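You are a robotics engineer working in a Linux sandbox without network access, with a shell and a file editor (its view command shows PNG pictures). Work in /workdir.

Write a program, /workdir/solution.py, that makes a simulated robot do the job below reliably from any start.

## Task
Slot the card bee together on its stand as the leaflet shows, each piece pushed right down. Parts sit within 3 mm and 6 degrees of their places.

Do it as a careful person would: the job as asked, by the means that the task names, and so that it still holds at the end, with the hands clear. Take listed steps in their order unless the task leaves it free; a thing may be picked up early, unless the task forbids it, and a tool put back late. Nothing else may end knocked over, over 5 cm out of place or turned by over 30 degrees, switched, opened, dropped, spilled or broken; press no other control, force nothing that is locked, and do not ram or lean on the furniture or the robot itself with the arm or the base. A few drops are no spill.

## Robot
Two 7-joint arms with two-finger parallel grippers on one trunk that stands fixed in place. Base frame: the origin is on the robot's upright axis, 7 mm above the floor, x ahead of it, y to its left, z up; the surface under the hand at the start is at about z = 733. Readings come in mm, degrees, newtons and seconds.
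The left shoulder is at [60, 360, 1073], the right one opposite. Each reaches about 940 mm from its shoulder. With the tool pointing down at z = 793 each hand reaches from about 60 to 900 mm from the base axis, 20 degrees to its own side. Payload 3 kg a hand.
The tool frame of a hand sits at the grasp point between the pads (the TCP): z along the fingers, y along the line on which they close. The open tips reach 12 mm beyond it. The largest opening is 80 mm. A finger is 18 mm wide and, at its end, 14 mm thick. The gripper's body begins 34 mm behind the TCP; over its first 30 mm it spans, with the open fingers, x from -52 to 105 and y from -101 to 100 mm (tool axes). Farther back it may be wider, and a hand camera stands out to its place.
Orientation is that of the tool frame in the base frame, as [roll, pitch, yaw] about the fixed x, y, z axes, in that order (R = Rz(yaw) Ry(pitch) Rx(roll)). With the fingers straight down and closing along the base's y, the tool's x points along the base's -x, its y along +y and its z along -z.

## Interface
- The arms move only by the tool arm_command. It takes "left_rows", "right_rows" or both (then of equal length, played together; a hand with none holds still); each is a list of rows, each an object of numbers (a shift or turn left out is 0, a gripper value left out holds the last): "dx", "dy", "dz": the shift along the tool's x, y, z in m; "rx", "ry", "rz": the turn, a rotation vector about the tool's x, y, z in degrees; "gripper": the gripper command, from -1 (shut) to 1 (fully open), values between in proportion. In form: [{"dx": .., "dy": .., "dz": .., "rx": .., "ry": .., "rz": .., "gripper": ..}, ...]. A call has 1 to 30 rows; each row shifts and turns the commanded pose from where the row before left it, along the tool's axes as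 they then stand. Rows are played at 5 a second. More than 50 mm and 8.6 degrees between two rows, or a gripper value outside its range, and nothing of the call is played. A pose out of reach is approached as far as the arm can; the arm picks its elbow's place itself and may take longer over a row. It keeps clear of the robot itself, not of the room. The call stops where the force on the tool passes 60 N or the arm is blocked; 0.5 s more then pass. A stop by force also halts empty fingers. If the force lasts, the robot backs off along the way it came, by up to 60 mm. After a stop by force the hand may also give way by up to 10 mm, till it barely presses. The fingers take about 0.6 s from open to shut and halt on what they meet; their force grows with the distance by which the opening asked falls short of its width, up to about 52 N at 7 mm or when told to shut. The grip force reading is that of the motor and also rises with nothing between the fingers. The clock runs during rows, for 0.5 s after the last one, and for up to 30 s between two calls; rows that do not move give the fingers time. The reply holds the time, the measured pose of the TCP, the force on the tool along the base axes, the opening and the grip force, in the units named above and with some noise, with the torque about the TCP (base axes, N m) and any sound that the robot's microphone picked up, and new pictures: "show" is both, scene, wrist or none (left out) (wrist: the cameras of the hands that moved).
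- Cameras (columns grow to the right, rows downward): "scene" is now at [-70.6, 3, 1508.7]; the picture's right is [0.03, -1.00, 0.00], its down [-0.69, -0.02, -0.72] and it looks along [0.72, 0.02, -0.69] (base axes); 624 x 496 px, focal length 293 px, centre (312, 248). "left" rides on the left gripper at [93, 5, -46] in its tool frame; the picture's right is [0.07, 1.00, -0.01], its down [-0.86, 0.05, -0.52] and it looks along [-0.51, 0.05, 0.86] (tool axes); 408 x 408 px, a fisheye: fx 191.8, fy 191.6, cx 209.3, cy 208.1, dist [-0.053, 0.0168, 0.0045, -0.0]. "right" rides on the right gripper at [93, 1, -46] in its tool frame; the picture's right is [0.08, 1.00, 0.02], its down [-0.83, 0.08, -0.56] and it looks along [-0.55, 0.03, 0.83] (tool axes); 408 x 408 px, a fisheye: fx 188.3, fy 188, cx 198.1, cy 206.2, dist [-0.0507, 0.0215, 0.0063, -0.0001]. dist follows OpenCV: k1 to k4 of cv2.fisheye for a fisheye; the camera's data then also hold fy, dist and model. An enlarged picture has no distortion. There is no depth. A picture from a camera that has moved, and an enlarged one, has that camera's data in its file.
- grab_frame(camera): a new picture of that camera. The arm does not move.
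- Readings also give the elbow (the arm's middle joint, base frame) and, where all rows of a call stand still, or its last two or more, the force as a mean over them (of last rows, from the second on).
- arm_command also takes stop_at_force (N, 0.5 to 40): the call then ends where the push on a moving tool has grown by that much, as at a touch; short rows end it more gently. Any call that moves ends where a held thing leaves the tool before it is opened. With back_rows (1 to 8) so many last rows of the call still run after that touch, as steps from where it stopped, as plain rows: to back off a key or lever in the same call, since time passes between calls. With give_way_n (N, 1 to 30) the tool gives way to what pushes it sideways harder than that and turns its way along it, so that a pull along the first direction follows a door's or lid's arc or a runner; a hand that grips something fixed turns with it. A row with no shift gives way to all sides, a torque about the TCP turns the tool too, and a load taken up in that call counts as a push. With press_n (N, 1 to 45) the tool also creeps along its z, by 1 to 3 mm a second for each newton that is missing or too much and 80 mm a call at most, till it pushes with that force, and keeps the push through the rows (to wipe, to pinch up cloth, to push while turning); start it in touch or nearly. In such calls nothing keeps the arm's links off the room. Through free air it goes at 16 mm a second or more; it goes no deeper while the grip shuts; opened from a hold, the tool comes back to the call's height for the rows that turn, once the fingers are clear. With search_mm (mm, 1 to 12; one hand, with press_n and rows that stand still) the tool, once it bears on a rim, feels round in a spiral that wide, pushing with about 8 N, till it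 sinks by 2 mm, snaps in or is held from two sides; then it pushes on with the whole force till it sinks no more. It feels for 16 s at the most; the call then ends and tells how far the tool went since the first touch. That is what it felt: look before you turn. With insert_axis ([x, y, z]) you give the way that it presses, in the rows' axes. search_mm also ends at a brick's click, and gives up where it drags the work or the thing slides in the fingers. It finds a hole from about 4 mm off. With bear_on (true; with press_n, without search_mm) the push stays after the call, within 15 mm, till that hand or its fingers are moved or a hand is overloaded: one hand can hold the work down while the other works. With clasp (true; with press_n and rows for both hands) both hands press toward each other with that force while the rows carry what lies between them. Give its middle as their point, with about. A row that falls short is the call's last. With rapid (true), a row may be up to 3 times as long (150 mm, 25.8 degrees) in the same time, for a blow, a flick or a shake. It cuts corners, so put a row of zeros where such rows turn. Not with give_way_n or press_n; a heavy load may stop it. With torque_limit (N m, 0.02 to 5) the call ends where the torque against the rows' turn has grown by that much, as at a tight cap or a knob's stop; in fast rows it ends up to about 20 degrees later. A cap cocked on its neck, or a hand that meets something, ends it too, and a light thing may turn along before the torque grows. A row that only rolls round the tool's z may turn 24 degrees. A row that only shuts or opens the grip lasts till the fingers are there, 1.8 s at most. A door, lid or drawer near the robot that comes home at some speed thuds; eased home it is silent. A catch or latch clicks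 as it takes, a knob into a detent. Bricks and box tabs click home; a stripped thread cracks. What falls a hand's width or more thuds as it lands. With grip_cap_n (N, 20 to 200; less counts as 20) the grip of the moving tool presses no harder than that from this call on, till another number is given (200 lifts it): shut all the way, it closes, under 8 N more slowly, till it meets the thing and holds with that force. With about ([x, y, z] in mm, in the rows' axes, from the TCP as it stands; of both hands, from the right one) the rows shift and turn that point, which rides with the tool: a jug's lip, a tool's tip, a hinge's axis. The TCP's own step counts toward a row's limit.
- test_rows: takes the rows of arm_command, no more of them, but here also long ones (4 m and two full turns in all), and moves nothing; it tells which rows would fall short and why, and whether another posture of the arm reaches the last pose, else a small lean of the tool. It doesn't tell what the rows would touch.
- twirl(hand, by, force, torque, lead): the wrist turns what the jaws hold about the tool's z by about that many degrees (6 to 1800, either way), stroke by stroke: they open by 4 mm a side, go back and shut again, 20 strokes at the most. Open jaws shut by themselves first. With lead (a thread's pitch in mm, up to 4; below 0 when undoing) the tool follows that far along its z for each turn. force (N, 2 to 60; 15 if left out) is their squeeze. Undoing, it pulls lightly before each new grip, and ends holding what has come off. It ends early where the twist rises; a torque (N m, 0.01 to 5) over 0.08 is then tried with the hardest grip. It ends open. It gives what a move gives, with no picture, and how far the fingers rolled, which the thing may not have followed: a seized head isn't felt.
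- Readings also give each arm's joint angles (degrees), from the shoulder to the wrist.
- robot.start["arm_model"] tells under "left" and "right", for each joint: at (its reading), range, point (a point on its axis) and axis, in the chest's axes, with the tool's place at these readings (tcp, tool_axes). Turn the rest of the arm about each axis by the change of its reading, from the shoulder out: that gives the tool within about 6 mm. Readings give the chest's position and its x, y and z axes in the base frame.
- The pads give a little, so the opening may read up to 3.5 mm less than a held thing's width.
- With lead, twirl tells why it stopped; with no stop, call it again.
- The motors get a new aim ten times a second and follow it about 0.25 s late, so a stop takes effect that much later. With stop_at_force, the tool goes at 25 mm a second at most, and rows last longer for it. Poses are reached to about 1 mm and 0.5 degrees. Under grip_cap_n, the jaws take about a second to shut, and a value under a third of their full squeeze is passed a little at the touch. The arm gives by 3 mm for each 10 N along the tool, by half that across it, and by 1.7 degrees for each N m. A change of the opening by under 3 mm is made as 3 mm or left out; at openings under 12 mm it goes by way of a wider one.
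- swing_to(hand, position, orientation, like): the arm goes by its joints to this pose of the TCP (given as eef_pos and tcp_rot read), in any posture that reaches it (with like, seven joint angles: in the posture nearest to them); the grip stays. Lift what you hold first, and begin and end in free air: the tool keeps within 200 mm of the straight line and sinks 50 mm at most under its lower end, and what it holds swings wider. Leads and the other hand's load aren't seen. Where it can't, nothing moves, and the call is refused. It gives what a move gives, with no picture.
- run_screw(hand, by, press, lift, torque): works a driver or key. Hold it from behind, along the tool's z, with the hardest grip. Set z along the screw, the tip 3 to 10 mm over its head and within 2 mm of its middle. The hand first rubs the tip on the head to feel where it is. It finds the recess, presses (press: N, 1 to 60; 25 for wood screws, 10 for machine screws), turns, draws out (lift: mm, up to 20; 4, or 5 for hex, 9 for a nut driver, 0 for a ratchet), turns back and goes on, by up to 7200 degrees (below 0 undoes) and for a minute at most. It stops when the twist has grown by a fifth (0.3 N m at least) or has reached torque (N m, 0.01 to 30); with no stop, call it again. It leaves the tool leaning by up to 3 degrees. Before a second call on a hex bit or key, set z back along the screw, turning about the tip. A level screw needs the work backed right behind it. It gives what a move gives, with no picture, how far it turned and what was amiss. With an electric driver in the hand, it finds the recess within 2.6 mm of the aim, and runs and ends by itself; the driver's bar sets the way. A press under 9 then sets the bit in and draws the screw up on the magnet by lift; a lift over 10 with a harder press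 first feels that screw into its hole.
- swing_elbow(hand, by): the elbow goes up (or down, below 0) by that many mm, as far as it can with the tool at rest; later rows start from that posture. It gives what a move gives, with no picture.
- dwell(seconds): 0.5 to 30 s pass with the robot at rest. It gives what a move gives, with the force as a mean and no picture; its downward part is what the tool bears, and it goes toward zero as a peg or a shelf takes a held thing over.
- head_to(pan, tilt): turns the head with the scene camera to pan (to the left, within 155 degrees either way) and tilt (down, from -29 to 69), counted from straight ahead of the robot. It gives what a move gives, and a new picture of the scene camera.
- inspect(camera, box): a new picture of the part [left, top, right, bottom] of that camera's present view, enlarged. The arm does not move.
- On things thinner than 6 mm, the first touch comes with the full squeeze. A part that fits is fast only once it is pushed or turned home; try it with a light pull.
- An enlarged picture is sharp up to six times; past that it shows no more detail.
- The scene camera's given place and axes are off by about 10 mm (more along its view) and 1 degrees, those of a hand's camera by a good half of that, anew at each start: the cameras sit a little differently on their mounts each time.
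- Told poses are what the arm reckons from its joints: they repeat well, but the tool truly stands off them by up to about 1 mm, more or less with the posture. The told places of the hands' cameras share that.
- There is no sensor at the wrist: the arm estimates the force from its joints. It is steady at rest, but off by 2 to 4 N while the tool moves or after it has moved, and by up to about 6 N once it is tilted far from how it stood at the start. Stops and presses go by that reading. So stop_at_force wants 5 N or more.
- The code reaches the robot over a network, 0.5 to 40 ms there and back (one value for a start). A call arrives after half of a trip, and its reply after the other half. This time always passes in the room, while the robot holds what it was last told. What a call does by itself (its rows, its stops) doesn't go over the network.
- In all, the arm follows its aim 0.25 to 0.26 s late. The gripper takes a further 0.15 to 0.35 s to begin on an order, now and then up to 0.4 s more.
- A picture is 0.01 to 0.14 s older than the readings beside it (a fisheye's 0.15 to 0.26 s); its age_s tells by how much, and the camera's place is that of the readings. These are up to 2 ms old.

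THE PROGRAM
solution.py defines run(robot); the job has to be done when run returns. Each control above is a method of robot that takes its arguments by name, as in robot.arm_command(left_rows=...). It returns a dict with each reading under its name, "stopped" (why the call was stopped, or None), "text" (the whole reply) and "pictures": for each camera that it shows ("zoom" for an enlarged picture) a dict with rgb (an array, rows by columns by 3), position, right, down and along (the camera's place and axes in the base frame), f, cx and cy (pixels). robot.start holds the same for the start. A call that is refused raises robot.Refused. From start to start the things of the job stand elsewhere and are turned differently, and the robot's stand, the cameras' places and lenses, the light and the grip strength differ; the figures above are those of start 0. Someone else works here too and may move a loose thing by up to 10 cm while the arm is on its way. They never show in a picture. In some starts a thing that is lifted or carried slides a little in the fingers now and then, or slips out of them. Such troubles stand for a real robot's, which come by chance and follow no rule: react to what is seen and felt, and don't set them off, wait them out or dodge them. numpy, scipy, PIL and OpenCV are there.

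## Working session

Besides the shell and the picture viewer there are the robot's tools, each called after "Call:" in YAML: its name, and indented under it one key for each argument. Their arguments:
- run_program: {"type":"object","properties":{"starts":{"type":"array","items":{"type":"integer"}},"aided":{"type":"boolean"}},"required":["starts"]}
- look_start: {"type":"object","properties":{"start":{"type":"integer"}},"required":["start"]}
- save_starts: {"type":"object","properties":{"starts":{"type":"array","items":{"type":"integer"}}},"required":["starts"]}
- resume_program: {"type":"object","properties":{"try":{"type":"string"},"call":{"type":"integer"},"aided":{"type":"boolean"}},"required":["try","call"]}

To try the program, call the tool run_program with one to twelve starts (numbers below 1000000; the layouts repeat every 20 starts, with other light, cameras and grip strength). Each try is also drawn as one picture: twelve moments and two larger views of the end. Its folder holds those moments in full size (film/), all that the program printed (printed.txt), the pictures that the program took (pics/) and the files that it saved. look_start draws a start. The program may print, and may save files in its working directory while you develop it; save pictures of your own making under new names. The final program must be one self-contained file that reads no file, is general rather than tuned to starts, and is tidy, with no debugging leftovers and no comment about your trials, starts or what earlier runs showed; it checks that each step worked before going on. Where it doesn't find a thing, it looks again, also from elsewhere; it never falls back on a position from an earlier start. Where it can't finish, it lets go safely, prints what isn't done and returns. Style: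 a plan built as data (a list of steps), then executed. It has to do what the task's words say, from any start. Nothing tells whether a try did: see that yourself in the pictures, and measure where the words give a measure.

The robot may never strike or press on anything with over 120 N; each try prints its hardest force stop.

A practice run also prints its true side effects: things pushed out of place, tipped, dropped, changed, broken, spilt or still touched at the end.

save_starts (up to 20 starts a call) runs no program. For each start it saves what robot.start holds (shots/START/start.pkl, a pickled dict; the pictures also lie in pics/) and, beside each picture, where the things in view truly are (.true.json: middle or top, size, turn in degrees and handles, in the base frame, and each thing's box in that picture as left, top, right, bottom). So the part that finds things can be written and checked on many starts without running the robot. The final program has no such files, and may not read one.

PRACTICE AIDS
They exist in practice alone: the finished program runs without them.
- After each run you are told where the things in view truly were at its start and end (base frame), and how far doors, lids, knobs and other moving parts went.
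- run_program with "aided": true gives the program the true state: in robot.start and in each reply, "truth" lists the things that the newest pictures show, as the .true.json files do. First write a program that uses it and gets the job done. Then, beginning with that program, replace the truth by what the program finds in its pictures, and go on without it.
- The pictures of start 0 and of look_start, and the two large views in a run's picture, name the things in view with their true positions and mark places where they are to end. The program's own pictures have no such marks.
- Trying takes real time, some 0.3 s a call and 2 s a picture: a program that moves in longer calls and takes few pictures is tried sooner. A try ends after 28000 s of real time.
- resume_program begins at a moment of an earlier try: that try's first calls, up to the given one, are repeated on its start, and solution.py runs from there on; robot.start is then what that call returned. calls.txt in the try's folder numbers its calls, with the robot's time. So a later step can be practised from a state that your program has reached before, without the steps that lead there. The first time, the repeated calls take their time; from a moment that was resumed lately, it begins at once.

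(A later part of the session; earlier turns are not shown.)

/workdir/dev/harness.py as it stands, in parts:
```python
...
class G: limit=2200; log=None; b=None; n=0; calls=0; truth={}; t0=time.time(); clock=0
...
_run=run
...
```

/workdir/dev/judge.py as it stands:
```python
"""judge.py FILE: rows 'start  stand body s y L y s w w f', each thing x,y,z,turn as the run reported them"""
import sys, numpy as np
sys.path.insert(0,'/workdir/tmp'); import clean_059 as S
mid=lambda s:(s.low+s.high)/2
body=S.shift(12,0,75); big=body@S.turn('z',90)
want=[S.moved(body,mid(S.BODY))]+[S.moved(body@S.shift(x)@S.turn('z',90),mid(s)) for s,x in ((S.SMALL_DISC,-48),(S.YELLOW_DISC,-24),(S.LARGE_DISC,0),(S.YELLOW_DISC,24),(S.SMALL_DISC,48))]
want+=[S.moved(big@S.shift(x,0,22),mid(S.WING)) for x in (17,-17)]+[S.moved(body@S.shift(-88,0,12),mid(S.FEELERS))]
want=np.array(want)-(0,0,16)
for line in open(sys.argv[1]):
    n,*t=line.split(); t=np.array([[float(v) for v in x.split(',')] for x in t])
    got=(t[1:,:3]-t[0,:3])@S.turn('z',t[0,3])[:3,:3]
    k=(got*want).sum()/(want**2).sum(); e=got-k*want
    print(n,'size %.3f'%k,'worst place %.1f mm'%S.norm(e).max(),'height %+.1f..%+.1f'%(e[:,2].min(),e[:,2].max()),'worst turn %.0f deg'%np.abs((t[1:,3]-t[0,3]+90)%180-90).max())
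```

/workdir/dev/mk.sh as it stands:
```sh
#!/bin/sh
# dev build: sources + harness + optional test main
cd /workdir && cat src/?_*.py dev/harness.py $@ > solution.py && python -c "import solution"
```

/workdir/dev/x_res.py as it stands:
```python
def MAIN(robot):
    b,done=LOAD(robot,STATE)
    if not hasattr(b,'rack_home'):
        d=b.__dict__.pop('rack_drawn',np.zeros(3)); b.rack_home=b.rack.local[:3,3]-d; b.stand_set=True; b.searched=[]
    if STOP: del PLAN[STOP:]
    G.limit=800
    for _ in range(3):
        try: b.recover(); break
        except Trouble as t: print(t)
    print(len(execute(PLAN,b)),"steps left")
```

View /workdir/runs/097_start1112/film.png

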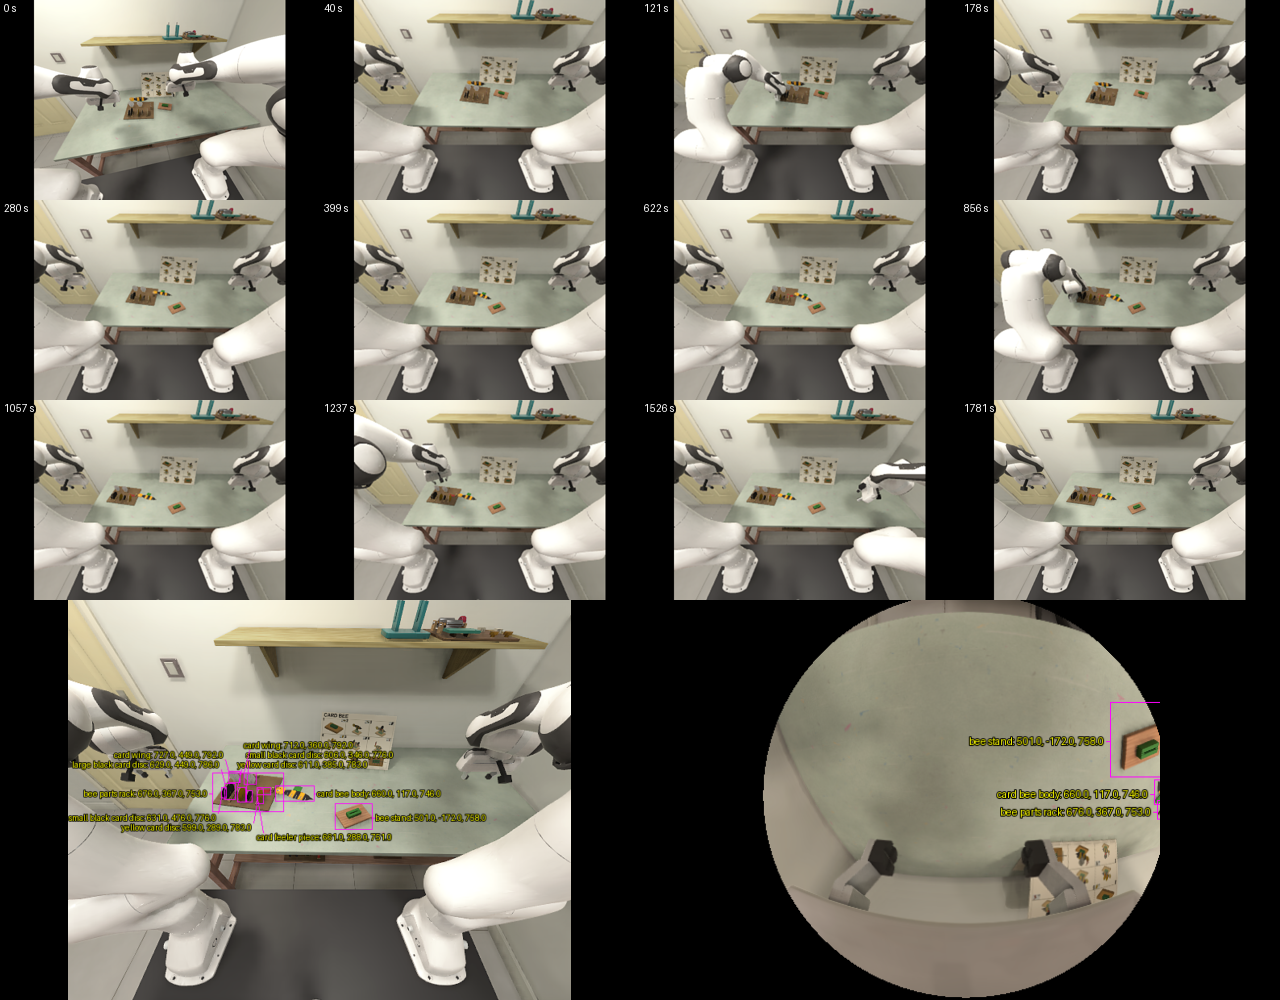

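```bash
cd /workdir && ls runs/097_start1112/pics | grep png | sed -n 18,60p | tr '\n' ' '; cat dev/montn.py; cat > tmp/j097.txt <<'E'
1110 563,-131,746,-65 562,-130,786,-65 549,-101,803,115 558,-121,804,-65 567,-141,804,114 577,-161,804,-65 586,-182,803,115 582,-135,848,-64 553,-148,848,-66 533,-66,831,-68
1111 443,-231,756,-65 442,-230,796,-65 428,-200,815,-65 438,-221,815,115 448,-242,815,115 457,-263,815,115 468,-284,815,-65 463,-235,861,-65 433,-249,861,-65 411,-165,843,114
1113 457,-219,747,-66 457,-218,786,-66 444,-188,804,-66 453,-209,805,-66 462,-229,805,-65 472,-250,805,-66 481,-270,804,-66 476,-221,850,-66 448,-236,849,-65 428,-154,832,-65
1114 560,-123,761,-65 560,-122,802,-65 546,-92,820,-65 555,-113,820,114 565,-133,820,115 575,-154,820,-65 585,-175,820,-65 580,-126,866,-65 550,-140,866,-64 530,-57,848,115
1115 552,-130,752,-65 551,-129,793,-65 537,-98,812,115 547,-119,813,115 557,-141,813,115 567,-162,813,114 577,-184,812,115 572,-134,860,-65 541,-148,860,-64 520,-62,841,-65
1116 512,-173,746,-65 511,-172,788,-65 497,-141,807,-64 507,-162,807,-65 517,-184,807,115 527,-205,807,115 537,-227,807,-65 531,-177,854,-65 502,-191,854,-65 480,-105,835,-65
1117 441,-222,748,-65 441,-221,792,-65 425,-189,811,115 436,-211,812,115 447,-234,812,115 457,-256,812,115 468,-278,811,115 463,-226,861,-65 431,-241,861,-65 408,-151,841,112
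1118 501,-181,755,-65 501,-180,797,-66 487,-148,816,-66 497,-170,817,-66 506,-192,817,112 516,-213,817,-66 526,-235,816,-66 522,-186,864,-67 491,-198,864,-68 470,-112,845,-66
1119 553,-130,755,-65 552,-129,798,-65 538,-97,817,-66 547,-119,817,114 558,-141,817,115 568,-163,817,115 578,-185,817,-65 573,-133,865,-65 542,-148,865,-65 521,-60,846,115
E
python dev/judge.py tmp/j097.txt
```

```text
043_zoom.png 047_zoom.png 080_zoom.png 081_zoom.png 085_zoom.png 088_zoom.png 097_zoom.png 1001_zoom.png 1002_zoom.png 1003_zoom.png 1004_zoom.png 1009_zoom.png 1013_zoom.png 1018_zoom.png 1022_zoom.png 1023_zoom.png 1026_zoom.png 1029_zoom.png 1032_zoom.png 1033_zoom.png 1036_zoom.png 1039_zoom.png 1042_zoom.png 1043_zoom.png 1044_zoom.png 1045_zoom.png 1049_zoom.png 1053_zoom.png 1058_zoom.png 107_zoom.png 110_zoom.png 116_zoom.png 119_zoom.png 126_zoom.png 138_zoom.png 139_zoom.png 144_zoom.png 147_zoom.png 150_zoom.png 151_zoom.png 155_zoom.png 158_zoom.png 161_zoom.png import sys
from PIL import Image, ImageDraw
out, run, cols, h = sys.argv[1], sys.argv[2], int(sys.argv[3]), int(sys.argv[4])
ims=[]
for n in sys.argv[5:]:
    i=Image.open(f'/workdir/runs/{run}/pics/{int(n):03d}_zoom.png').convert('RGB')
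    s=min(i.size); i=i.crop(((i.width-s)//2,(i.height-s)//2,(i.width+s)//2,(i.height+s)//2)).resize((h,h),Image.LANCZOS)
    d=ImageDraw.Draw(i); d.rectangle((0,0,34,12),fill='black'); d.text((2,0),n,fill='white'); ims.append(i)
W=Image.new('RGB',(cols*h,((len(ims)+cols-1)//cols)*h))
for k,i in enumerate(ims): W.paste(i,((k%cols)*h,(k//cols)*h))
W.save(out)
1110 size 0.938 worst place 1.0 mm height -0.3..+0.6 worst turn 3 deg
1111 size 0.965 worst place 1.1 mm height -0.5..+0.3 worst turn 1 deg
1113 size 0.940 worst place 1.9 mm height -0.5..+0.5 worst turn 1 deg
1114 size 0.963 worst place 1.3 mm height -0.3..+0.6 worst turn 1 deg
1115 size 0.990 worst place 1.0 mm height -0.6..+0.3 worst turn 1 deg
1116 size 0.992 worst place 1.4 mm height -0.2..+0.7 worst turn 1 deg
1117 size 1.037 worst place 1.4 mm height -0.3..+0.5 worst turn 3 deg
1118 size 1.000 worst place 1.4 mm height -0.0..+0.6 worst turn 3 deg
1119 size 1.011 worst place 1.1 mm height -0.3..+0.5 worst turn 1 deg
```

```bash
cd /workdir && ls runs/097_start1112/pics | grep png | sort -n | sed -n 26,60p | tr '\n' ' '; python dev/montn.py tmp/m.png 097_start1112 4 400 119 126 139 155 158 161 1036 1039; sed -n 105,135p runs/097_start1112/calls.txt | tr '\n' ';'
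```

```text
110_zoom.png 116_zoom.png 119_zoom.png 126_zoom.png 138_zoom.png 139_zoom.png 144_zoom.png 147_zoom.png 150_zoom.png 151_zoom.png 155_zoom.png 158_zoom.png 161_zoom.png 162_zoom.png 163_zoom.png 164_zoom.png 169_zoom.png 173_zoom.png 179_zoom.png 198_zoom.png 199_zoom.png 203_zoom.png 206_zoom.png 209_zoom.png 210_zoom.png 213_zoom.png 216_zoom.png 220_zoom.png 221_zoom.png 222_zoom.png 223_zoom.png 227_zoom.png 231_zoom.png 251_zoom.png 252_zoom.png 105 229.4 s arm_command;106 231.5 s arm_command;107 234.3 s arm_command;108 235.2 s arm_command;109 239.4 s arm_command;110 240.3 s arm_command;111 241.7 s arm_command;112 243.2 s arm_command;113 244.2 s arm_command;114 244.2 s inspect;115 244.6 s inspect;116 248.5 s arm_command;117 250.7 s swing_to;118 251.7 s arm_command;119 251.7 s inspect;120 254.8 s arm_command;121 255.7 s arm_command;122 255.8 s inspect;123 259.1 s arm_command;124 260.0 s arm_command;125 260.2 s inspect;126 260.8 s inspect;127 264.8 s arm_command;128 265.7 s arm_command;129 265.8 s inspect;130 268.9 s arm_command;131 269.8 s arm_command;132 269.9 s inspect;133 273.7 s arm_command;134 275.4 s arm_command;135 276.9 s inspect;
```

View /workdir/tmp/m.png

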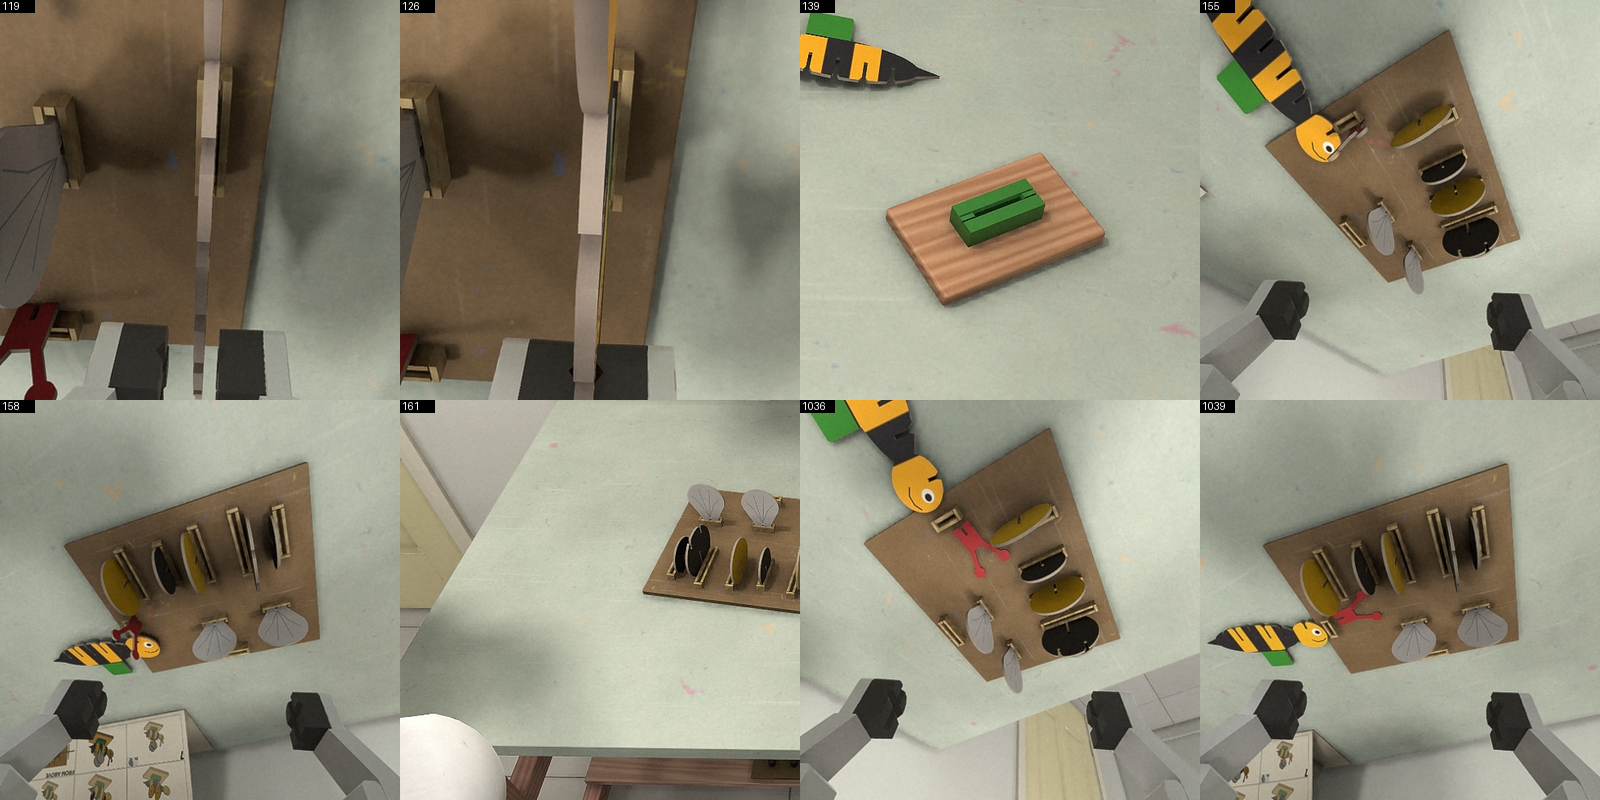

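```bash
cd /workdir && cat dev/t_mc.py; ls dev
```

```text
"""offline Monte-Carlo of the planning for fallen flat pieces: t_mc.py BUILD.py first last [v]"""
import sys, importlib.util, os, warnings; warnings.simplefilter('ignore')
os.environ['OMP_NUM_THREADS']=os.environ['OPENBLAS_NUM_THREADS']='1'
spec=importlib.util.spec_from_file_location('solution',sys.argv[1]); m=importlib.util.module_from_spec(spec); sys.modules['solution']=m; spec.loader.exec_module(m)
exec(open('/workdir/dev/replay.py').read())
import re,time
V=len(sys.argv)>4
if not V: S.G.log=open('/dev/null','w')
cases=[]
for run in sorted(glob.glob('/workdir/runs/05[14]_*')+glob.glob('/workdir/runs/088_*')):
    for l in open(run+'/log.txt'):
        if 'TROUBLE' in l: break
        for st in PLAN:
            if st.joint and l.strip().endswith('===== '+st.title): cases.append((os.path.basename(run),int(l.split('|')[0]),st))
class Done(BaseException): pass
for i in (range(int(sys.argv[2]),int(sys.argv[3])) if ',' not in sys.argv[2] else eval(sys.argv[2])):
    r=np.random.default_rng(i); run,call,st=cases[r.integers(len(cases))]
    b,f=state(run,call); p=next(q for q in b.pieces if q.shape is st.joint.shape and q not in b.mounted.values())
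    if p not in b.things: continue
    if i>=40 and i%3==0:
        was=b.stand.local
        while True:
            b.stand.local=shift(*r.uniform(40,100)*towards(r.uniform(0,120)))@was@turn('z',r.uniform(-25,25))
            if b.off_rack(b.stand.outside(BEE_OUTLINE)).min()>20: break
        run+='*'
    a,c=p.middle,b.stand.place; b.lay_flat(p)
    while True:
        x=a+(c-a)*r.uniform(0,1.05)+r.normal(0,55,3); p.put(shift(*(x-p.middle)[:2])@about(p.middle,turn('z',r.uniform(0,360)))@p.pose,b.table)
        if b.clearance(p.skin,[np.eye(4)],b.others(p))[0]>0.5 and b.off_rack(p.middle)>0 and abs(b.stand.inside(p.middle)[:2]/(70,45)).max()>1 and b.inland(p.middle)>30: break
    info=f'{i} {run} {p.shape.name[:6]} {p.middle[:2].round()} rack {b.off_rack(p.middle):.0f} bee {b.off_bee(p.middle):.0f}'
    N=Counter(); old=[p.pose]
    def stroke(way,opening,depth,pace=5,widen=0):
        old[0]=p.pose; N['rack' if depth>5 else 'drag' if depth>0 else 'push' if widen else 'shove']+=1
        if sum(N.values())>90 or time.process_time()-t>400: N['FAIL']=1; raise Done
    def sight(piece):
        d=wrapped(heading_of(p.pose[:,2])-heading_of(old[0][:,2])); L=norm(moved(old[0],p.shape.middle*b.size.value)-p.middle)
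        e=1 if p.shape is FEELERS else min(1,r.uniform(.35,1.2))
        got=np.clip(d*e,-L,L)
        p.put(shift(*r.normal(0,.7,2))@about(p.middle,turn('z',got-d+r.normal(0,1.5)))@p.pose,b.table); return True
    def close(piece): raise Done
    b.stroke=stroke; b.sight_lying=sight; b.sight_edge=b.fit=b.refind=b.park=b.travel=lambda *a,**k:None; b.close_on=close
    b.take_stock=lambda:N.update(['stock'])
    b.gets_level_to=lambda pose:b.arm.distance_to(pose[:3,3])>300
    t=time.process_time()
    try:
        for k in range(4):
            try: b.fetch(p,b.seats_of(st.joint))
            except Trouble as e:
                if 'fell short' in str(e): break
                N['trouble']+=1; DEBUG('TROUBLE',e)
        else: N['FAIL']=1
    except Done: pass
    if V:
        im=np.full((500,560,3),255,np.uint8)
        for th in b.things:
            q=th.skin
            for x,y,z in q[np.argsort(q[:,2])]: cv2.circle(im,(int(260-y),int(860-x)),1,(0,0,255) if th is p else (0,0,0) if z-b.table.place[2]>45 else (120,160,200) if z-b.table.place[2]<14 else (60,110,150),-1)
        cv2.putText(im,str(i),(5,20),0,.7,(0,0,0)); cv2.imwrite(f'/workdir/tmp/mc{i}.png',im)
    print(info,dict(N),f'{time.process_time()-t:.0f}s',flush=True)
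aided1.py
base.py
bench_make.py
col_adapt.py
col_fit.py
col_make.py
col_plot.py
ed.py
final.py
harness.py
judge.py
ld.py
lg.sh
lint.py
mcs.py
mk.sh
mont.py
montn.py
r2.py
rect.py
refine.py
replay.py
res.sh
sizes.py
src_013
src_020
sv.py
t_1107.py
t_518.py
t_809.py
t_askew.py
t_back.py
t_cards.py
t_col.py
t_edge.py
t_lay.py
t_lying.py
t_mc.py
t_mem.py
t_pad.py
t_pal.py
t_press.py
t_push.py
t_take.py
top.py
truths.py
x_back.py
x_corner.py
x_drag.py
x_inject.py
x_lean.py
x_probe.py
x_res.py
x_room.py
x_slide.py
x_t.py
```

```bash
cd /workdir && sed -n 1,93p src/d_scene.py && sed -n 130,467p src/d_scene.py
```

```text
# ---------------------------------------------------------------------------- keeping track of the work

ON_TABLE = np.array([1, 1, 0, 0, 0, 0.5])
IN_PLANE = np.array([1, 0, 1, 0, 1.5, 0])
ANYHOW = np.array([1, 1, 1, 2.5, 2.5, 2.5])
PLAY = np.array([0.4, 0.4, 0.4, 1.0, 1.0, 2.0])
ARM_ERROR = np.array([0.7, 0.7, 0.7, 0, 0, 0])
MOUNT_ERROR = np.array([4, 4, 6, 0.4, 0.4, 0.4])
SEEN, SURE = 0.5, 0.7
PAD_GIVE = 0.9


def along_table(part):
    """ON_TABLE in the axes of a part, whichever of them is upright."""
    upright = np.abs(part.pose[2, :3])
    return np.r_[1 - upright, upright / 2]


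def table_poses(xs, ys, headings):
    x, y, heading = np.array(list(itertools.product(xs, ys, headings)), float).T
    return poses_from(np.c_[x, y, np.zeros((len(x), 3)), heading])


def scatter(pose, ranges, count):
    """Poses spread evenly round a pose, by up to so much along and about its axes."""
    return pose @ poses_from(np.random.default_rng(1).uniform(-1, 1, (count, 6)) * ranges)


def fares(spots, toll):
    """The cost of going straight from each spot to each other one; `toll` prices each mm by its place."""
    return 20 + norm(spots[:, None] - spots) * toll(np.linspace(spots[:, None], spots[None], 16)).mean(axis=0)


class Workshop:
    """The robot's cameras and its picture of where everything is."""

    def __init__(self, robot):
        self.robot = robot
        self.arm, self.helper = self.arms = Arm(robot, "left"), Arm(robot, "right")
        self.cameras = {owner: Camera() for owner in (*self.arms, None)}
        self.scene_lens = robot.start["pictures"]["scene"]
        self.size = Size()
        self.table = Frame(local=shift(z=738))
        self.slab = Part(SLAB, parent=self.table)
        self.rack, self.stand = (Part(shape, self.size, self.table) for shape in (RACK, STAND))
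        self.pieces = [Part(shape, self.size, self.rack) for shape, *_ in STOCK]
        self.things, self.searched, self.failed_grips = [], [], []
        self.rack_home = None
        self.swerves = itertools.cycle((0, 25, -25, 12, -12))
        self.variety = np.random.default_rng(0)

    def with_things(self, parts):
        return self.things + [part for part in parts if part not in self.things]

    def others(self, part):
        return [thing for thing in self.things if not thing.rides_on(part)]

    def riders(self, part):
        return [thing for thing in self.things if thing.rides_on(part)]

    @property
    def held(self):
        return next((piece for piece in self.pieces if piece.parent is self.arm.tool), None)

    @property
    def bay(self):
        """The working arm's free place on the table: the left corner, or for the right arm the middle."""
        along = -150 if self.arm.side > 0 else self.slab.inside((400, 100, 0))[1]
        return self.slab.outside((140 if self.arm.side > 0 else 90, along, 0))

    # -- looking

    def look(self, arm, target, radius):
        """An enlarged picture of what lies within `radius` of the target; without an arm, from the head."""
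        if arm and arm.swaying:
            arm.play([{}])
        lens = arm.lens if arm else self.scene_lens
        pose = (arm.tool.pose @ arm.camera_in_tool if arm else camera_pose(lens)) @ self.cameras[arm].mount.local
        local = moved(np.linalg.inv(pose), target)
        extent = np.array(lens["rgb"].shape[1::-1])
        half = extent * np.clip(lens["f"] * np.arctan(radius / norm(local)) / extent[1], 1 / 12, 0.3)
        centre = np.clip(pixels_of(lens, local), half, extent - half)
        box = np.rint(np.r_[centre - half, centre + half]).astype(int).tolist()
        picture = self.robot.inspect(camera=arm.name if arm else "scene", box=box)["pictures"]["zoom"]
        hands = [part for one in self.arms for part in one.parts if one is not arm or part.shape is FINGER]
        return View(picture, self.cameras[arm], hands, self.things, self.table_spots())

    def table_spots(self):
        spots = (self.table.pose @ table_poses(range(250, 850, 10), range(-600, 800, 10), [0]))[:, :3, 3]
        return spots[self.inland(spots) > 10]

    def look_round(self, target, radius):
        """Views of a place from the head, and from two sides by the nearer hand."""
        arm = self.helper if self.held else min(self.arms, key=lambda arm: arm.distance_to(target))
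        headings = [heading for heading in range(60, 301, 10) if arm.reaches(self.lookout(arm, target, heading, 320))]
        views, middle = [self.look(None, target, radius)], 180 + next(self.swerves)
        for wish in (middle + 40 * arm.side, middle - 40 * arm.side)[:len(headings)]:
            views.append(self.look_from(arm, target, min(headings, key=lambda one: abs(one - wish)), 320, radius))
        self.park(arm)
        return views

    # -- fitting

    def fit(self, parts, views, free, reach, tries=200):
        fit(list(itertools.product(parts, views)), free, self.with_things(parts), reach, tries)

    def belief(self, part, views):
        """From 0 to 1: how well the views bear out the part's edges and colours, and if it can rest so."""
        things = self.with_things([part])
        belief = agreement(part, views, things) * min(1.0, colour_share(part, views, things) / 0.75)
        if part in self.pieces and part.parent is self.table and (part.shape is not BODY or part.pose[2, 2] < 0.9):
            gap = self.clearance(part.skin, [np.eye(4)], self.others(part) + [self.slab])[0]
            middle_plane = part.outside(part.shape.skin * (1, 0, 1))
            shared = sum((thing.distance(middle_plane) < 0).mean() for thing in self.others(part))
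            belief *= np.interp(gap, (-7, -2.5, 4, 10), (0.3, 1, 1, 0.7)) * np.interp(shared, (0.3, 0.6), (1, 0.4))
        return belief

    def try_poses(self, part, views, poses, spread, tries=400):
        """Fits the part from each pose and keeps the best result; returns the belief in it."""
        results = []
        for pose in poses:
            part.put(pose, part.parent)
            self.fit([part], views, {part: np.multiply(spread, 0.6)}, 1.5 * max(spread[:3]), tries)
            results.append((self.belief(part, views), part.local))
        belief, part.local = max(results, key=lambda result: result[0])
        return belief

    def evidence_for(self, part, views):
        return [Evidence(view, part, self.others(part) + [self.slab] * (part in self.pieces)) for view in views]

    def find(self, part, views, guesses, spread, count=3):
        """Leaves the part where it is or puts it near a guess, as the views bear out best; returns the belief in it."""
        poses = search(part, self.evidence_for(part, views), guesses, spread, count)
        return self.try_poses(part, views, [part.pose, *poses], spread)

    def find_turn(self, piece, views, spread):
        """Tries a disc every way round in its plane, since only its slots and its flat tell."""
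        angles = range(0, 360, 15) if piece.shape in (LARGE_DISC, YELLOW_DISC, SMALL_DISC) else (0, -12, 12)
        poses = [piece.pose @ turn("y", angle) for angle in angles]
        self.try_poses(piece, views, poses, spread + (0, 0, 0, 0, 5, 0), 40)
        return self.try_poses(piece, views, [piece.pose], spread)

    # -- the first survey

    def sight_pads(self, arm):
        """Learns how a hand's camera sits from its pictures of the finger pads."""
        mount, sights, results = self.cameras[arm].mount, [], []
        for opening, aims in ((12, [0]), (80, [-45, 45])):
            arm.grip(opening)
            arm.play([{}])
            pads = [Part(PAD, local=finger.pose) for finger in arm.parts[:2]]
            for aim in moved(arm.tool.pose, [(4, y, 0) for y in aims]):
                view = self.look(arm, aim, 27)
                view.hands = pads
                sights += [(pad, view) for pad in pads if norm(pad.middle - aim) < 27]
        for guess in itertools.product((-5, 5), range(-14, 15, 4), (-14, 0, 14)):
            mount.local = shift(*guess)
            for share in (0.7, 0.3):
                fit(sights, {mount: share * MOUNT_ERROR}, [], 12 * share, 100)
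            results.append((np.mean([agreement(pad, [view], []) for pad, view in sights]), mount.local))
        merit, mount.local = max(results, key=lambda result: result[0])
        DEBUG('pads', arm.name, step_between(np.eye(4), mount.local), sorted(round(r[0], 2) for r in results)[::-1][:24:3])
        if merit < 0.35:
            raise Trouble(f"the {arm.name} hand's camera does not make out its fingers")
        return sights

    def spot_rack_and_stand(self):
        """Finds both roughly, in one wide picture of the table."""
        view = self.look(None, moved(self.table.pose, (620, -40, 0)), 480)
        for part, headings in ((self.rack, range(-140, -39, 10)), (self.stand, range(-170, 0, 20))):
            guesses = self.table.pose @ table_poses(range(420, 880, 15), range(-520, 520, 15), headings)
            part.put(search(part, self.evidence_for(part, [view]), guesses, 10 * ON_TABLE, 1)[0], self.table)
            if colour_share(part, [view], self.things) < 0.4:
                raise Trouble(f"the {part.shape.name} was not found")
            self.things.append(part)
        if self.stand.pose[1, 0] > 0:  # the stand is the same from both ends; the tail goes right, as in the leaflet
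            self.stand.local = self.stand.local @ turn("z", 180)
        return view

    def measure_stand(self, views):
        """Fits the stand, and with it the table's height and the size of the kit."""
        guesses = scatter(self.stand.pose, (50, 40, 16, 0, 0, 15), 20000)
        evidence = [Evidence(view, self.stand, []) for view in views]
        pose = search(self.stand, evidence, guesses, (4, 4, 4, 0, 0, 3), 1)[0]
        self.table.local = shift(z=pose[2, 3])
        self.stand.put(pose, self.table)
        for share in (1.0, 0.3):
            self.fit([self.stand], views, {self.stand: 3 * share * ON_TABLE, self.table: (0, 0, 4 * share, 0, 0, 0),
                                           self.size: 0.05 * share, **{view.stance: 2 * ARM_ERROR for view in views}},
                     12 * share, 2000)
        if self.belief(self.stand, views) < SEEN:
            raise Trouble("the stand was not found")

    def align_scene_camera(self, wide, views, spotted):
        """Learns how the scene camera sits from the rack and the stand, which the hands have measured."""
        mount = self.cameras[None].mount
        error = (self.rack.place + self.stand.place) / 2 - spotted
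        mount.local = mount.local @ shift(*error @ wide.pose[:3, :3])
        self.fit([self.rack, self.stand], [wide], {mount: (6, 6, 25, 0, 0, 1.2)}, 30, 3000)
        self.fit([self.rack, self.stand], views, {mount: (10, 10, 10, 0.6, 0.6, 0.6)}, 10, 300)

    def find_standing(self, piece, views):
        """Fits a piece that stands upright in or beside its holder; returns the belief in it."""
        shape, x, y, _, across = STOCK[self.pieces.index(piece)]
        foot = shape.skin[shape.skin[:, 2] < shape.low[2] + 1].mean(axis=0)
        holder = self.rack.pose @ shift(*np.multiply((x, y, 8), self.size.value)) @ turn("z", 90 * across)
        guesses = holder @ table_poses((-7, 7), (-13, -8, 0, 8, 13), (-9, 9)) @ shift(*-foot * self.size.value)
        self.try_poses(piece, views, guesses, (6, 4, 0.5, 1, 1, 8), 200)
        return self.try_poses(piece, views, [piece.pose], (2.5, 2.5, 0.5, 2, 1, 4))

    def find_table_edge(self, view, ends, inward, slides, turns=(0,)):
        """Slides the table's outline till the line between `ends` lies where the top first gives way."""
        steps = np.array([[*np.multiply(inward, slide), 0, 0, angle] for slide in slides for angle in turns])
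        poses, line = self.slab.pose @ poses_from(steps), np.linspace(*ends, 40)

        def merits(poses):
            inner, outer = (swept(poses, line + np.multiply(inward, offset)) for offset in (3, -3))
            seen = view.shows(outer.reshape(-1, 3), self.things + view.hands).reshape(len(poses), -1)
            inner, outer = view.pixels(inner), view.pixels(outer)
            change = norm(np.log((sample(view.image, inner) + 1) / (sample(view.image, outer) + 1)))
            return (np.minimum(change, 0.12) * seen * (view.colour_at(TABLE, inner) > 0.45)).sum(1) / (seen.sum(1) + 4)

        merit = batchwise(merits, poses, 500)
        plain = merit > 0.75 * merit.max()
        depth = steps[:, :3] @ inward
        self.slab.put(poses[np.argmax(merit * (depth > depth[plain].max() - 6))], self.table)

    def find_table(self, front_view, side_view):
        self.slab.local = np.eye(4)
        self.find_table_edge(front_view, ((0, -250, 0), (0, 250, 0)), (1, 0, 0), range(150, 480, 2),
                             np.arange(-15, 15, 0.25))
        self.find_table_edge(side_view, ((20, 0, 0), (600, 0, 0)), (0, -1, 0), range(-1000, -400, 2))

    def fit_all(self, sights, hand_views, height_spread):
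        """Fits the things, their size and the cameras' mounts together."""
        for view in hand_views:
            view.stance.local = np.eye(4)
        fit(sights, {self.table: (0, 0, height_spread, 0, 0, 0), self.size: 0.01,
                     **{thing: (1, 1, 1, 1, 0.5, 1) if thing in self.pieces else ON_TABLE for thing in self.things},
                     **{camera.mount: MOUNT_ERROR / 2 for camera in self.cameras.values()},
                     **{view.stance: ARM_ERROR for view in hand_views}}, self.things, 4, 1)

    def feel_table(self):
        """Measures the table's height by a light touch near the rack."""
        spots = self.table_spots()
        spots = spots[(self.inland(spots) > 50) & (self.off_work(spots) > 130) & (self.arm.distance_to(spots) > 350)]
        if len(spots):
            pose = pressing(spots[np.argmin(norm(spots - self.rack.outside((-80, -120, 0))))], 180, 0)
            self.travel(self.arm, pose @ shift(z=-100))
            height = self.touch_down(self.arm, pose)
            DEBUG('felt', height)
            if height is not None:
                self.table.local = shift(z=height + PAD_GIVE) @ self.table.local

    def survey(self):
        """Finds the table, the rack, the stand and the pieces, and learns how the cameras sit."""
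        left, right = self.arms
        self.things, self.size.value, swerve = [], 1.0, next(self.swerves)
        self.cameras = {owner: Camera() for owner in self.cameras}
        self.slab.local = shift(390, 600)
        self.park_both()
        self.scene_lens = self.robot.head_to(pan=0, tilt=48)["pictures"]["scene"]
        wide = self.spot_rack_and_stand()
        spotted = (self.rack.place + self.stand.place) / 2
        rack_aim, stand_aim = self.rack.place + 30 * UP, self.stand.place + 15 * UP
        scene_views = [self.look(None, rack_aim, 170), self.look(None, stand_aim, 100)]
        table_views = [self.look(None, moved(self.table.pose, aim), 260) for aim in ((320, 0, 0), (560, 720, 0))]
        pad_sights = self.sight_pads(left) + self.sight_pads(right)
        rack_views = [self.look_from(left, rack_aim, 145 + swerve / 2, 350, 210)]
        self.park(left)
        rack_views.append(self.look_from(right, rack_aim, 220 + swerve / 2, 350, 210))
        stand_views = [self.look_from(right, stand_aim, heading + swerve, 310, 115) for heading in (170, 255)]

        self.measure_stand(stand_views)
        self.find(self.rack, rack_views, scatter(self.rack.pose, (60, 60, 0, 0, 0, 60), 20000), 6 * ON_TABLE, 2)
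        self.fit([self.rack], rack_views, {self.rack: 2 * ON_TABLE, self.size: 0.01,
                                           **{view.stance: 2 * ARM_ERROR for view in rack_views}}, 6, 500)
        self.align_scene_camera(wide, scene_views, spotted)
        rack_views.append(scene_views[0])
        for piece in self.pieces:
            if self.find_standing(piece, rack_views) > SEEN:
                self.things.append(piece)
        stock = self.things[2:]
        hand_views = rack_views[:2] + stand_views
        sights = [*pad_sights, *itertools.product([self.rack, self.stand], hand_views + scene_views),
                  *itertools.product(stock, rack_views)]
        self.fit_all(sights, hand_views, 2)
        self.find_table(*table_views)
        self.feel_table()
        self.fit_all(sights, hand_views, 0)
        DEBUG('survey', [round(self.belief(t, rack_views), 2) for t in self.things], views=table_views, extra=[self.slab])
        sights = [*itertools.product([self.rack], rack_views),
                  *itertools.product([self.stand], stand_views + scene_views[1:])]
        if min(self.belief(part, [view]) for part, view in sights) < 0.45:
            raise Trouble("the views of the rack and the stand do not agree")
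        self.things = [thing for thing in self.things if thing not in stock or self.belief(thing, rack_views) > SEEN]
        self.rack_home = self.rack.local[:3, 3]
        for camera in self.cameras.values():
            camera.tint_range = (0.03, 0.06, 0.7)

    # -- finding things again

    def lose(self, piece):
        piece.put(piece.pose, self.table)
        self.things.remove(piece)

    def refind(self, base):
        """Finds the rack or the stand again, and checks which pieces are still in place on it."""
        riders, radius = self.riders(base), norm(base.shape.high) + 35
        view = self.look(None, base.place + 30 * UP, radius + 110)
        self.fit(riders, [view], {base: 4 * ON_TABLE}, 12, 600)
        if self.belief(base, [view]) < SURE:
            self.find(base, [view], scatter(base.pose, (140, 140, 0, 0, 0, 60), 20000), 8 * ON_TABLE, 2)
        views = self.look_round(base.place + 40 * UP, radius)
        self.fit(riders, views, {base: 3 * ON_TABLE, **{view.stance: 2 * ARM_ERROR for view in views}}, 8, 600)
        pieces = [piece for piece in riders if piece is not base]
        poses = {piece: piece.pose for piece in pieces if piece.parent is base}
        self.fit([base], views, {base: 2 * ON_TABLE}, 6, 300)
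        if self.belief(base, views) < SEEN:
            raise Trouble(f"the {base.shape.name} was not found again")
        for piece, pose in poses.items():
            piece.put(pose, base)
        if pieces:
            self.fit(pieces, views, {piece: PLAY for piece in pieces}, 2, 1)
        for piece in pieces:
            if self.belief(piece, views) < SURE and self.riders(piece) == [piece]:
                self.fit([piece], views, {piece: 3 * PLAY}, 6, 400)
        DEBUG('refind', base.shape.name, base.place, [round(self.belief(t, views), 2) for t in riders], views=views)
        for piece in [piece for piece in pieces if self.belief(piece, views) < (0.4 if base is self.stand else 0.62)]:
            self.lose(piece)
        return views

    def whereabouts(self, piece, views):
        """The places within reach where a lost piece may be, the likeliest first."""
        grid = moved(self.table.pose, np.moveaxis(np.mgrid[200:900:8, -800:900:8, 3:160:8], 0, -1))
        traces = traces_in(self.evidence_for(piece, views), grid)
        odds = gaussian_filter(traces, (1.5, 1.5, 0.7)) - gaussian_filter(traces, (6, 6, 0.7))
        odds *= (self.inland(grid) > 0) & (np.minimum(*(arm.distance_to(grid) for arm in self.arms)) < REACH + 20)
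        odds *= (grid[..., 2] < self.table.place[2] + 80) | (self.off_bee(grid) < 10)
        odds /= 1 + norm((grid - piece.middle)[..., :2]) / 300
        for place in self.searched:
            odds[norm(grid - place) < 50] /= 2
        while odds.max() > 0:
            place = grid[np.unravel_index(np.argmax(odds), odds.shape)]
            DEBUG('odds', place, round(odds.max(), 3))
            yield place
            odds[norm(grid - place) < 70] = 0

    def pin_down(self, piece, views, place):
        """Fits a piece that is somewhere about a place, however it lies; returns the belief in it."""
        radius, evidence = piece.shape.radius, self.evidence_for(piece, views)
        grid = scatter(shift(*place), (radius, radius, 50, 0, 0, 0), 60000)[:, :3, 3]
        weights = traces_in(evidence, grid) ** 2 + 1e-12
        centre = shift(*np.average(grid, 0, weights))
        middles = np.vstack([scatter(centre, (span, span, 8, 0, 0, 0), 12000) for span in (6, radius / 2)])
        spun = scatter(np.eye(4), (0, 0, 0, 0, 0, 180), 3000)
        turned = scatter(np.eye(4), (0, 0, 0, 150, 150, 150), 18000)
        turns = np.vstack([turned[::2], spun @ turn("x", 90), spun @ turn("x", -90), turned[1::2]])
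        anyhow = np.vstack([middles @ turns, middles @ turns[::-1]])
        sunk = scatter(shift(z=-40), (10, 10, 40, 0, 0, 0), 5000) @ scatter(piece.pose, (0, 0, 0, 12, 12, 12), 5000)
        guesses = np.vstack([sunk, anyhow @ shift(*-piece.shape.middle * self.size.value)])
        if self.find(piece, views, guesses, 4 * ANYHOW, 5) < SURE:
            self.try_poses(piece, views, [piece.pose, *shortlist(piece, evidence, guesses, 30)], 6 * ANYHOW, 200)
        return self.find_turn(piece, views, 2 * ANYHOW)

    def lay_flat(self, piece):
        """Puts the model of a piece flat on the table."""
        level = about(piece.middle, turn_onto(piece.upper_normal, UP))
        piece.put(shift(z=self.table.place[2] + CARD / 2 - piece.middle[2]) @ level @ piece.pose, self.table)

    def seek(self, piece, views):
        """Looks for a lost piece: closely, where its colour shows in the views given and where it was last."""
        piece.put(piece.pose, self.table)
        last, below = piece.local, np.r_[piece.middle[:2], self.table.place[2] + 20]
        places = list(itertools.islice(self.whereabouts(piece, views), 3))
        if all(norm(place - below) > 50 for place in places):
            places.insert(1, below)
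        for place in places:
            close = self.look_round(place, piece.shape.radius + 55)
            self.fit(self.things, close, {view.stance: 2 * ARM_ERROR for view in close}, 5)
            belief = max(self.pin_down(piece, close, place), self.belief(piece, close[-2:]))
            DEBUG('seek', piece.shape.name, place, piece.middle, piece.upper_normal.round(2).tolist(), belief, views=close, extra=[piece])
            if belief > 0.6:
                piece.put(piece.pose, self.table if self.off_rack(piece.middle) > 0 else self.rack)
                if piece.skin[:, 2].max() < self.table.place[2] + 7.5:
                    self.lay_flat(piece)
                self.things.append(piece)
                return
            piece.local = last
            self.searched.append(place)

    def take_stock(self):
        """Finds everything again, since a mishap may have moved any of it."""
        self.park_both()
        if self.held:
            self.refind(self.stand)
            return
        self.arm.grip(80)
        self.park(self.arm)
        views = self.refind(self.stand) + self.refind(self.rack)
        for piece in self.pieces:
            if piece.parent is self.table and piece in self.things:
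                self.lose(piece)
        lost = [piece for piece in self.pieces if piece not in self.things]
        if lost:
            views += [self.look(None, moved(self.table.pose, (560, y, 0)), 340) for y in (400, -250)]
            views.append(self.look(self.arm, moved(self.table.pose, (480, 580, 0)), 400))
        for piece in lost:
            self.seek(piece, views)

    # -- room to move

    def clearance(self, points, poses, things, enough=12.0):
        """For each pose, the least distance from the things to the points when these are carried there."""
        least, points = np.full(len(poses), float(enough)), swept(poses, points)
        low, high = points.min(axis=(0, 1)), points.max(axis=(0, 1))
        for thing in things:
            if norm(np.clip(thing.middle, low, high) - thing.middle) > 1.2 * thing.shape.radius + enough:
                continue
            local = thing.inside(points)
            near = ((local > thing.shape.low - enough) & (local < thing.shape.high + enough)).all(axis=-1)
            np.minimum.at(least, np.nonzero(near)[0], thing.shape.distance(local[near]) * thing.size.value)
        return least

    def hand_clearance(self, poses, opening, things):
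        first, second, palm = hand_parts(np.eye(4), opening)
        return np.minimum(self.clearance(np.vstack([first.skin, second.skin])[::2], poses, things),
                          self.clearance(palm.skin, poses, things + [self.slab], 16) - 4)
```

```bash
cd /workdir && cat > /tmp/x.py <<'E'
def MAIN(robot):
    G.limit=230
    _run(robot)
E
sh dev/mk.sh /tmp/x.py && cat dev/replay.py
```

```text
"""offline: kinematic fake robot that hands out a run's zoom pictures in order"""
import sys, glob, json, pickle, os
sys.path.insert(0,'/workdir')
import solution as S
from solution import *
class Fake:
    class Refused(Exception): pass
    def __init__(s, run, first=0, arms=None):
        n=int(run.split('start')[1].split('_')[0]); s.dir=f'/workdir/runs/{run}/pics'
        f=f'/workdir/shots/{n}/start.pkl'
        s.start=pickle.load(open(f if os.path.exists(f) else f'/workdir/runs/{run}/start.pkl','rb'))
        s.r={k:v for k,v in s.start.items() if k!='pictures'}
        s.T={h:shift(*s.r[h+'_eef_pos'])@turn('xyz',s.r[h+'_tcp_rot']) for h in ('left','right')}
        s.seek(first)
    def seek(s,first):
        n=sum('inspect' in l for l in open(s.dir+'/../calls.txt').readlines()[:max(first-1,0)])
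        s.files=sorted(glob.glob(s.dir+'/*_zoom.png'),key=lambda f:int(os.path.basename(f).split('_')[0]))[n:]
    def pic(s,f):
        d=json.load(open(f[:-3]+'json')); d['rgb']=cv2.imread(f)[...,::-1].copy(); return d
    def reply(s,**k):
        for h,T in s.T.items():
            s.r[h+'_eef_pos']=T[:3,3].tolist(); s.r[h+'_tcp_rot']=Rotation.from_matrix(T[:3,:3]).as_euler('xyz',degrees=True).tolist()
        return dict(s.r,stopped=None,text='',**k)
    def arm_command(s,**k):
        for h in s.T:
            for r in k.get(h+'_rows',[]):
                s.T[h]=s.T[h]@poses_from([r.get(a,0)*m for a,m in zip(('dx','dy','dz','rx','ry','rz'),(1000,1000,1000,1,1,1))])
                if 'gripper' in r: s.r[h+'_grip_width']=max(2.5,(r['gripper']+1)*40)
        return s.reply()
    def test_rows(s,**k): return s.reply()
    def head_to(s,**k): return s.reply(pictures={'scene':s.pic(sorted(glob.glob(s.dir+'/*_scene.png'))[1])})
    def inspect(s,**k): return s.reply(pictures={'zoom':s.pic(s.files.pop(0))})
def state(run,call):
    f=Fake(run,call+1); S.G.robot=S.Spy(f); S.G.calls=call
    class U(S._U):
        def find_class(s,m,n):
            return getattr(S,n) if hasattr(S,n) and not m.startswith(('numpy','itertools','builtins')) else super().find_class(m,n)
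    b=Builder.__new__(Builder); b.__dict__.update(Builder(S.G.robot).__dict__); b.__dict__.update(U(open(f'/workdir/runs/{run}/state{call}.pkl','rb')).load()); S.G.b=b
    for a in b.arms: f.T[a.name]=a.tool.pose; f.r[a.name+'_grip_width']=a.opening; f.r[a.name+'_elbow']=a.elbow
    return b,f
os.makedirs('/workdir/tmp',exist_ok=True); os.chdir('/workdir/tmp'); S.G.log=sys.stdout
```

Call:
run_program:
  starts: [1112]
  aided: true

```text
start 1112: the program ran to its end; ended at 366 s after 231 calls; force stops 0; side effects: none; picture: runs/098_start1112/film.png
truly, at the start (base frame, mm): bee stand middle [690.0, -244.0, 758.0], turned -112.0 degrees; card bee body middle [796.0, 28.0, 796.0], turned -99.0 degrees; small black card disc middle [648.0, 140.0, 776.0], turned 77.0 degrees; yellow card disc middle [629.0, 49.0, 783.0], turned 80.0 degrees; large black card disc middle [647.0, 114.0, 786.0], turned 77.0 degrees; yellow card disc middle [618.0, -46.0, 783.0], turned 84.0 degrees; small black card disc middle [625.0, 11.0, 776.0], turned -99.0 degrees; card wing middle [745.0, 115.0, 792.0], turned -99.0 degrees; card wing middle [731.0, 26.0, 792.0], turned -99.0 degrees; card feeler piece middle [681.0, -82.0, 782.0], turned 89.0 degrees; bee parts rack middle [694.0, 32.0, 753.0], turned -99.0 degrees
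truly, at the end (base frame, mm): bee stand middle [503.0, -171.0, 758.0], turned -65.0 degrees; card bee body middle [503.0, -170.0, 802.0], turned -65.0 degrees; small black card disc middle [630.0, 280.0, 776.0], turned 77.0 degrees; yellow card disc middle [498.0, -159.0, 823.0], turned 115.0 degrees; large black card disc middle [508.0, -182.0, 823.0], turned 115.0 degrees; yellow card disc middle [519.0, -206.0, 823.0], turned 115.0 degrees; small black card disc middle [605.0, 150.0, 776.0], turned -99.0 degrees; card wing middle [726.0, 254.0, 792.0], turned -99.0 degrees; card wing middle [712.0, 165.0, 792.0], turned -99.0 degrees; card feeler piece middle [661.0, 58.0, 782.0], turned 89.0 degrees; bee parts rack middle [675.0, 171.0, 753.0], turned -99.0 degrees
call limit
```

```bash
cd /workdir && grep "=====" runs/098_start1112/log.txt; grep route runs/098_start1112/log.txt | cut -c1-250; ls runs/098_start1112/*.pkl; sed -n 84,114p runs/097_start1112/calls.txt | tr '\n' ';'
```

```text
0|0s ===== find the things 
44|78s ===== bring the rack within reach 
72|271s ===== set out the stand 
89|290s ===== body into the stand 
122|337s ===== large disc onto the middle 
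164|395s ===== front yellow disc 
199|440s ===== rear yellow disc 
103|308s route [[776.0, 164.0, 116.0], [744.0, -43.0, 99.0], [502.0, -169.0, 143.0]]
140|357s route [[628.0, 254.0, 107.0], [519.0, 271.0, 107.0], [499.0, 160.0, 89.0], [469.0, 1.0, 89.0], [586.0, -13.0, 107.0], [507.0, -182.0, 206.0]]
178|409s route [[594.0, 191.0, 93.0], [506.0, 206.0, 93.0], [468.0, 2.0, 74.0], [561.0, -6.0, 93.0], [481.0, -167.0, 203.0]]
213|451s route [[583.0, 96.0, 92.0], [566.0, -13.0, 92.0], [622.0, -115.0, 177.0], [503.0, -213.0, 203.0]]
runs/098_start1112/start.pkl
runs/098_start1112/state0.pkl
runs/098_start1112/state122.pkl
runs/098_start1112/state164.pkl
runs/098_start1112/state199.pkl
runs/098_start1112/state231.pkl
runs/098_start1112/state44.pkl
runs/098_start1112/state72.pkl
runs/098_start1112/state89.pkl
84 201.5 s arm_command;85 203.4 s arm_command;86 203.4 s inspect;87 206.7 s arm_command;88 207.7 s arm_command;89 207.7 s inspect;90 209.6 s arm_command;91 212.9 s arm_command;92 214.1 s arm_command;93 214.8 s arm_command;94 214.8 s inspect;95 216.9 s arm_command;96 217.7 s arm_command;97 217.7 s inspect;98 220.8 s arm_command;99 221.9 s arm_command;100 222.7 s arm_command;101 224.2 s arm_command;102 225.0 s arm_command;103 225.0 s inspect;104 228.6 s arm_command;105 229.4 s arm_command;106 231.5 s arm_command;107 234.3 s arm_command;108 235.2 s arm_command;109 239.4 s arm_command;110 240.3 s arm_command;111 241.7 s arm_command;112 243.2 s arm_command;113 244.2 s arm_command;114 244.2 s inspect;
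```

```bash
cd /workdir && (sed 's/G.limit=800/G.limit=200/' dev/x_res.py; echo "STATE='/workdir/runs/098_start1112/state89.pkl'; STOP=4") > /tmp/x.py; sh dev/mk.sh /tmp/x.py
```

```text
(no output)
```

Call:
resume_program:
  try: "097_start1112"
  call: 111

```text
start 1112: the program ran to its end; ended at 634 s after 201 calls; force stops 0; side effects: none; picture: runs/099_start1112/film.png
truly, at the start (base frame, mm): bee stand middle [690.0, -244.0, 758.0], turned -112.0 degrees; card bee body middle [796.0, 28.0, 796.0], turned -99.0 degrees; small black card disc middle [648.0, 140.0, 776.0], turned 77.0 degrees; yellow card disc middle [629.0, 49.0, 783.0], turned 80.0 degrees; large black card disc middle [647.0, 114.0, 786.0], turned 77.0 degrees; yellow card disc middle [618.0, -46.0, 783.0], turned 84.0 degrees; small black card disc middle [625.0, 11.0, 776.0], turned -99.0 degrees; card wing middle [745.0, 115.0, 792.0], turned -99.0 degrees; card wing middle [731.0, 26.0, 792.0], turned -99.0 degrees; card feeler piece middle [681.0, -82.0, 782.0], turned 89.0 degrees; bee parts rack middle [694.0, 32.0, 753.0], turned -99.0 degrees
truly, at the end (base frame, mm): bee stand middle [501.0, -172.0, 758.0], turned -65.0 degrees; card bee body middle [659.0, 23.0, 746.0], turned -111.0 degrees; small black card disc middle [629.0, 379.0, 776.0], turned 76.0 degrees; yellow card disc middle [609.0, 288.0, 783.0], turned 80.0 degrees; large black card disc middle [627.0, 353.0, 786.0], turned 77.0 degrees; yellow card disc middle [597.0, 192.0, 783.0], turned 84.0 degrees; small black card disc middle [604.0, 249.0, 776.0], turned -99.0 degrees; card wing middle [725.0, 353.0, 792.0], turned -99.0 degrees; card wing middle [711.0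, 264.0, 792.0], turned -99.0 degrees; card feeler piece middle [659.0, 157.0, 782.0], turned 90.0 degrees
call limit
```

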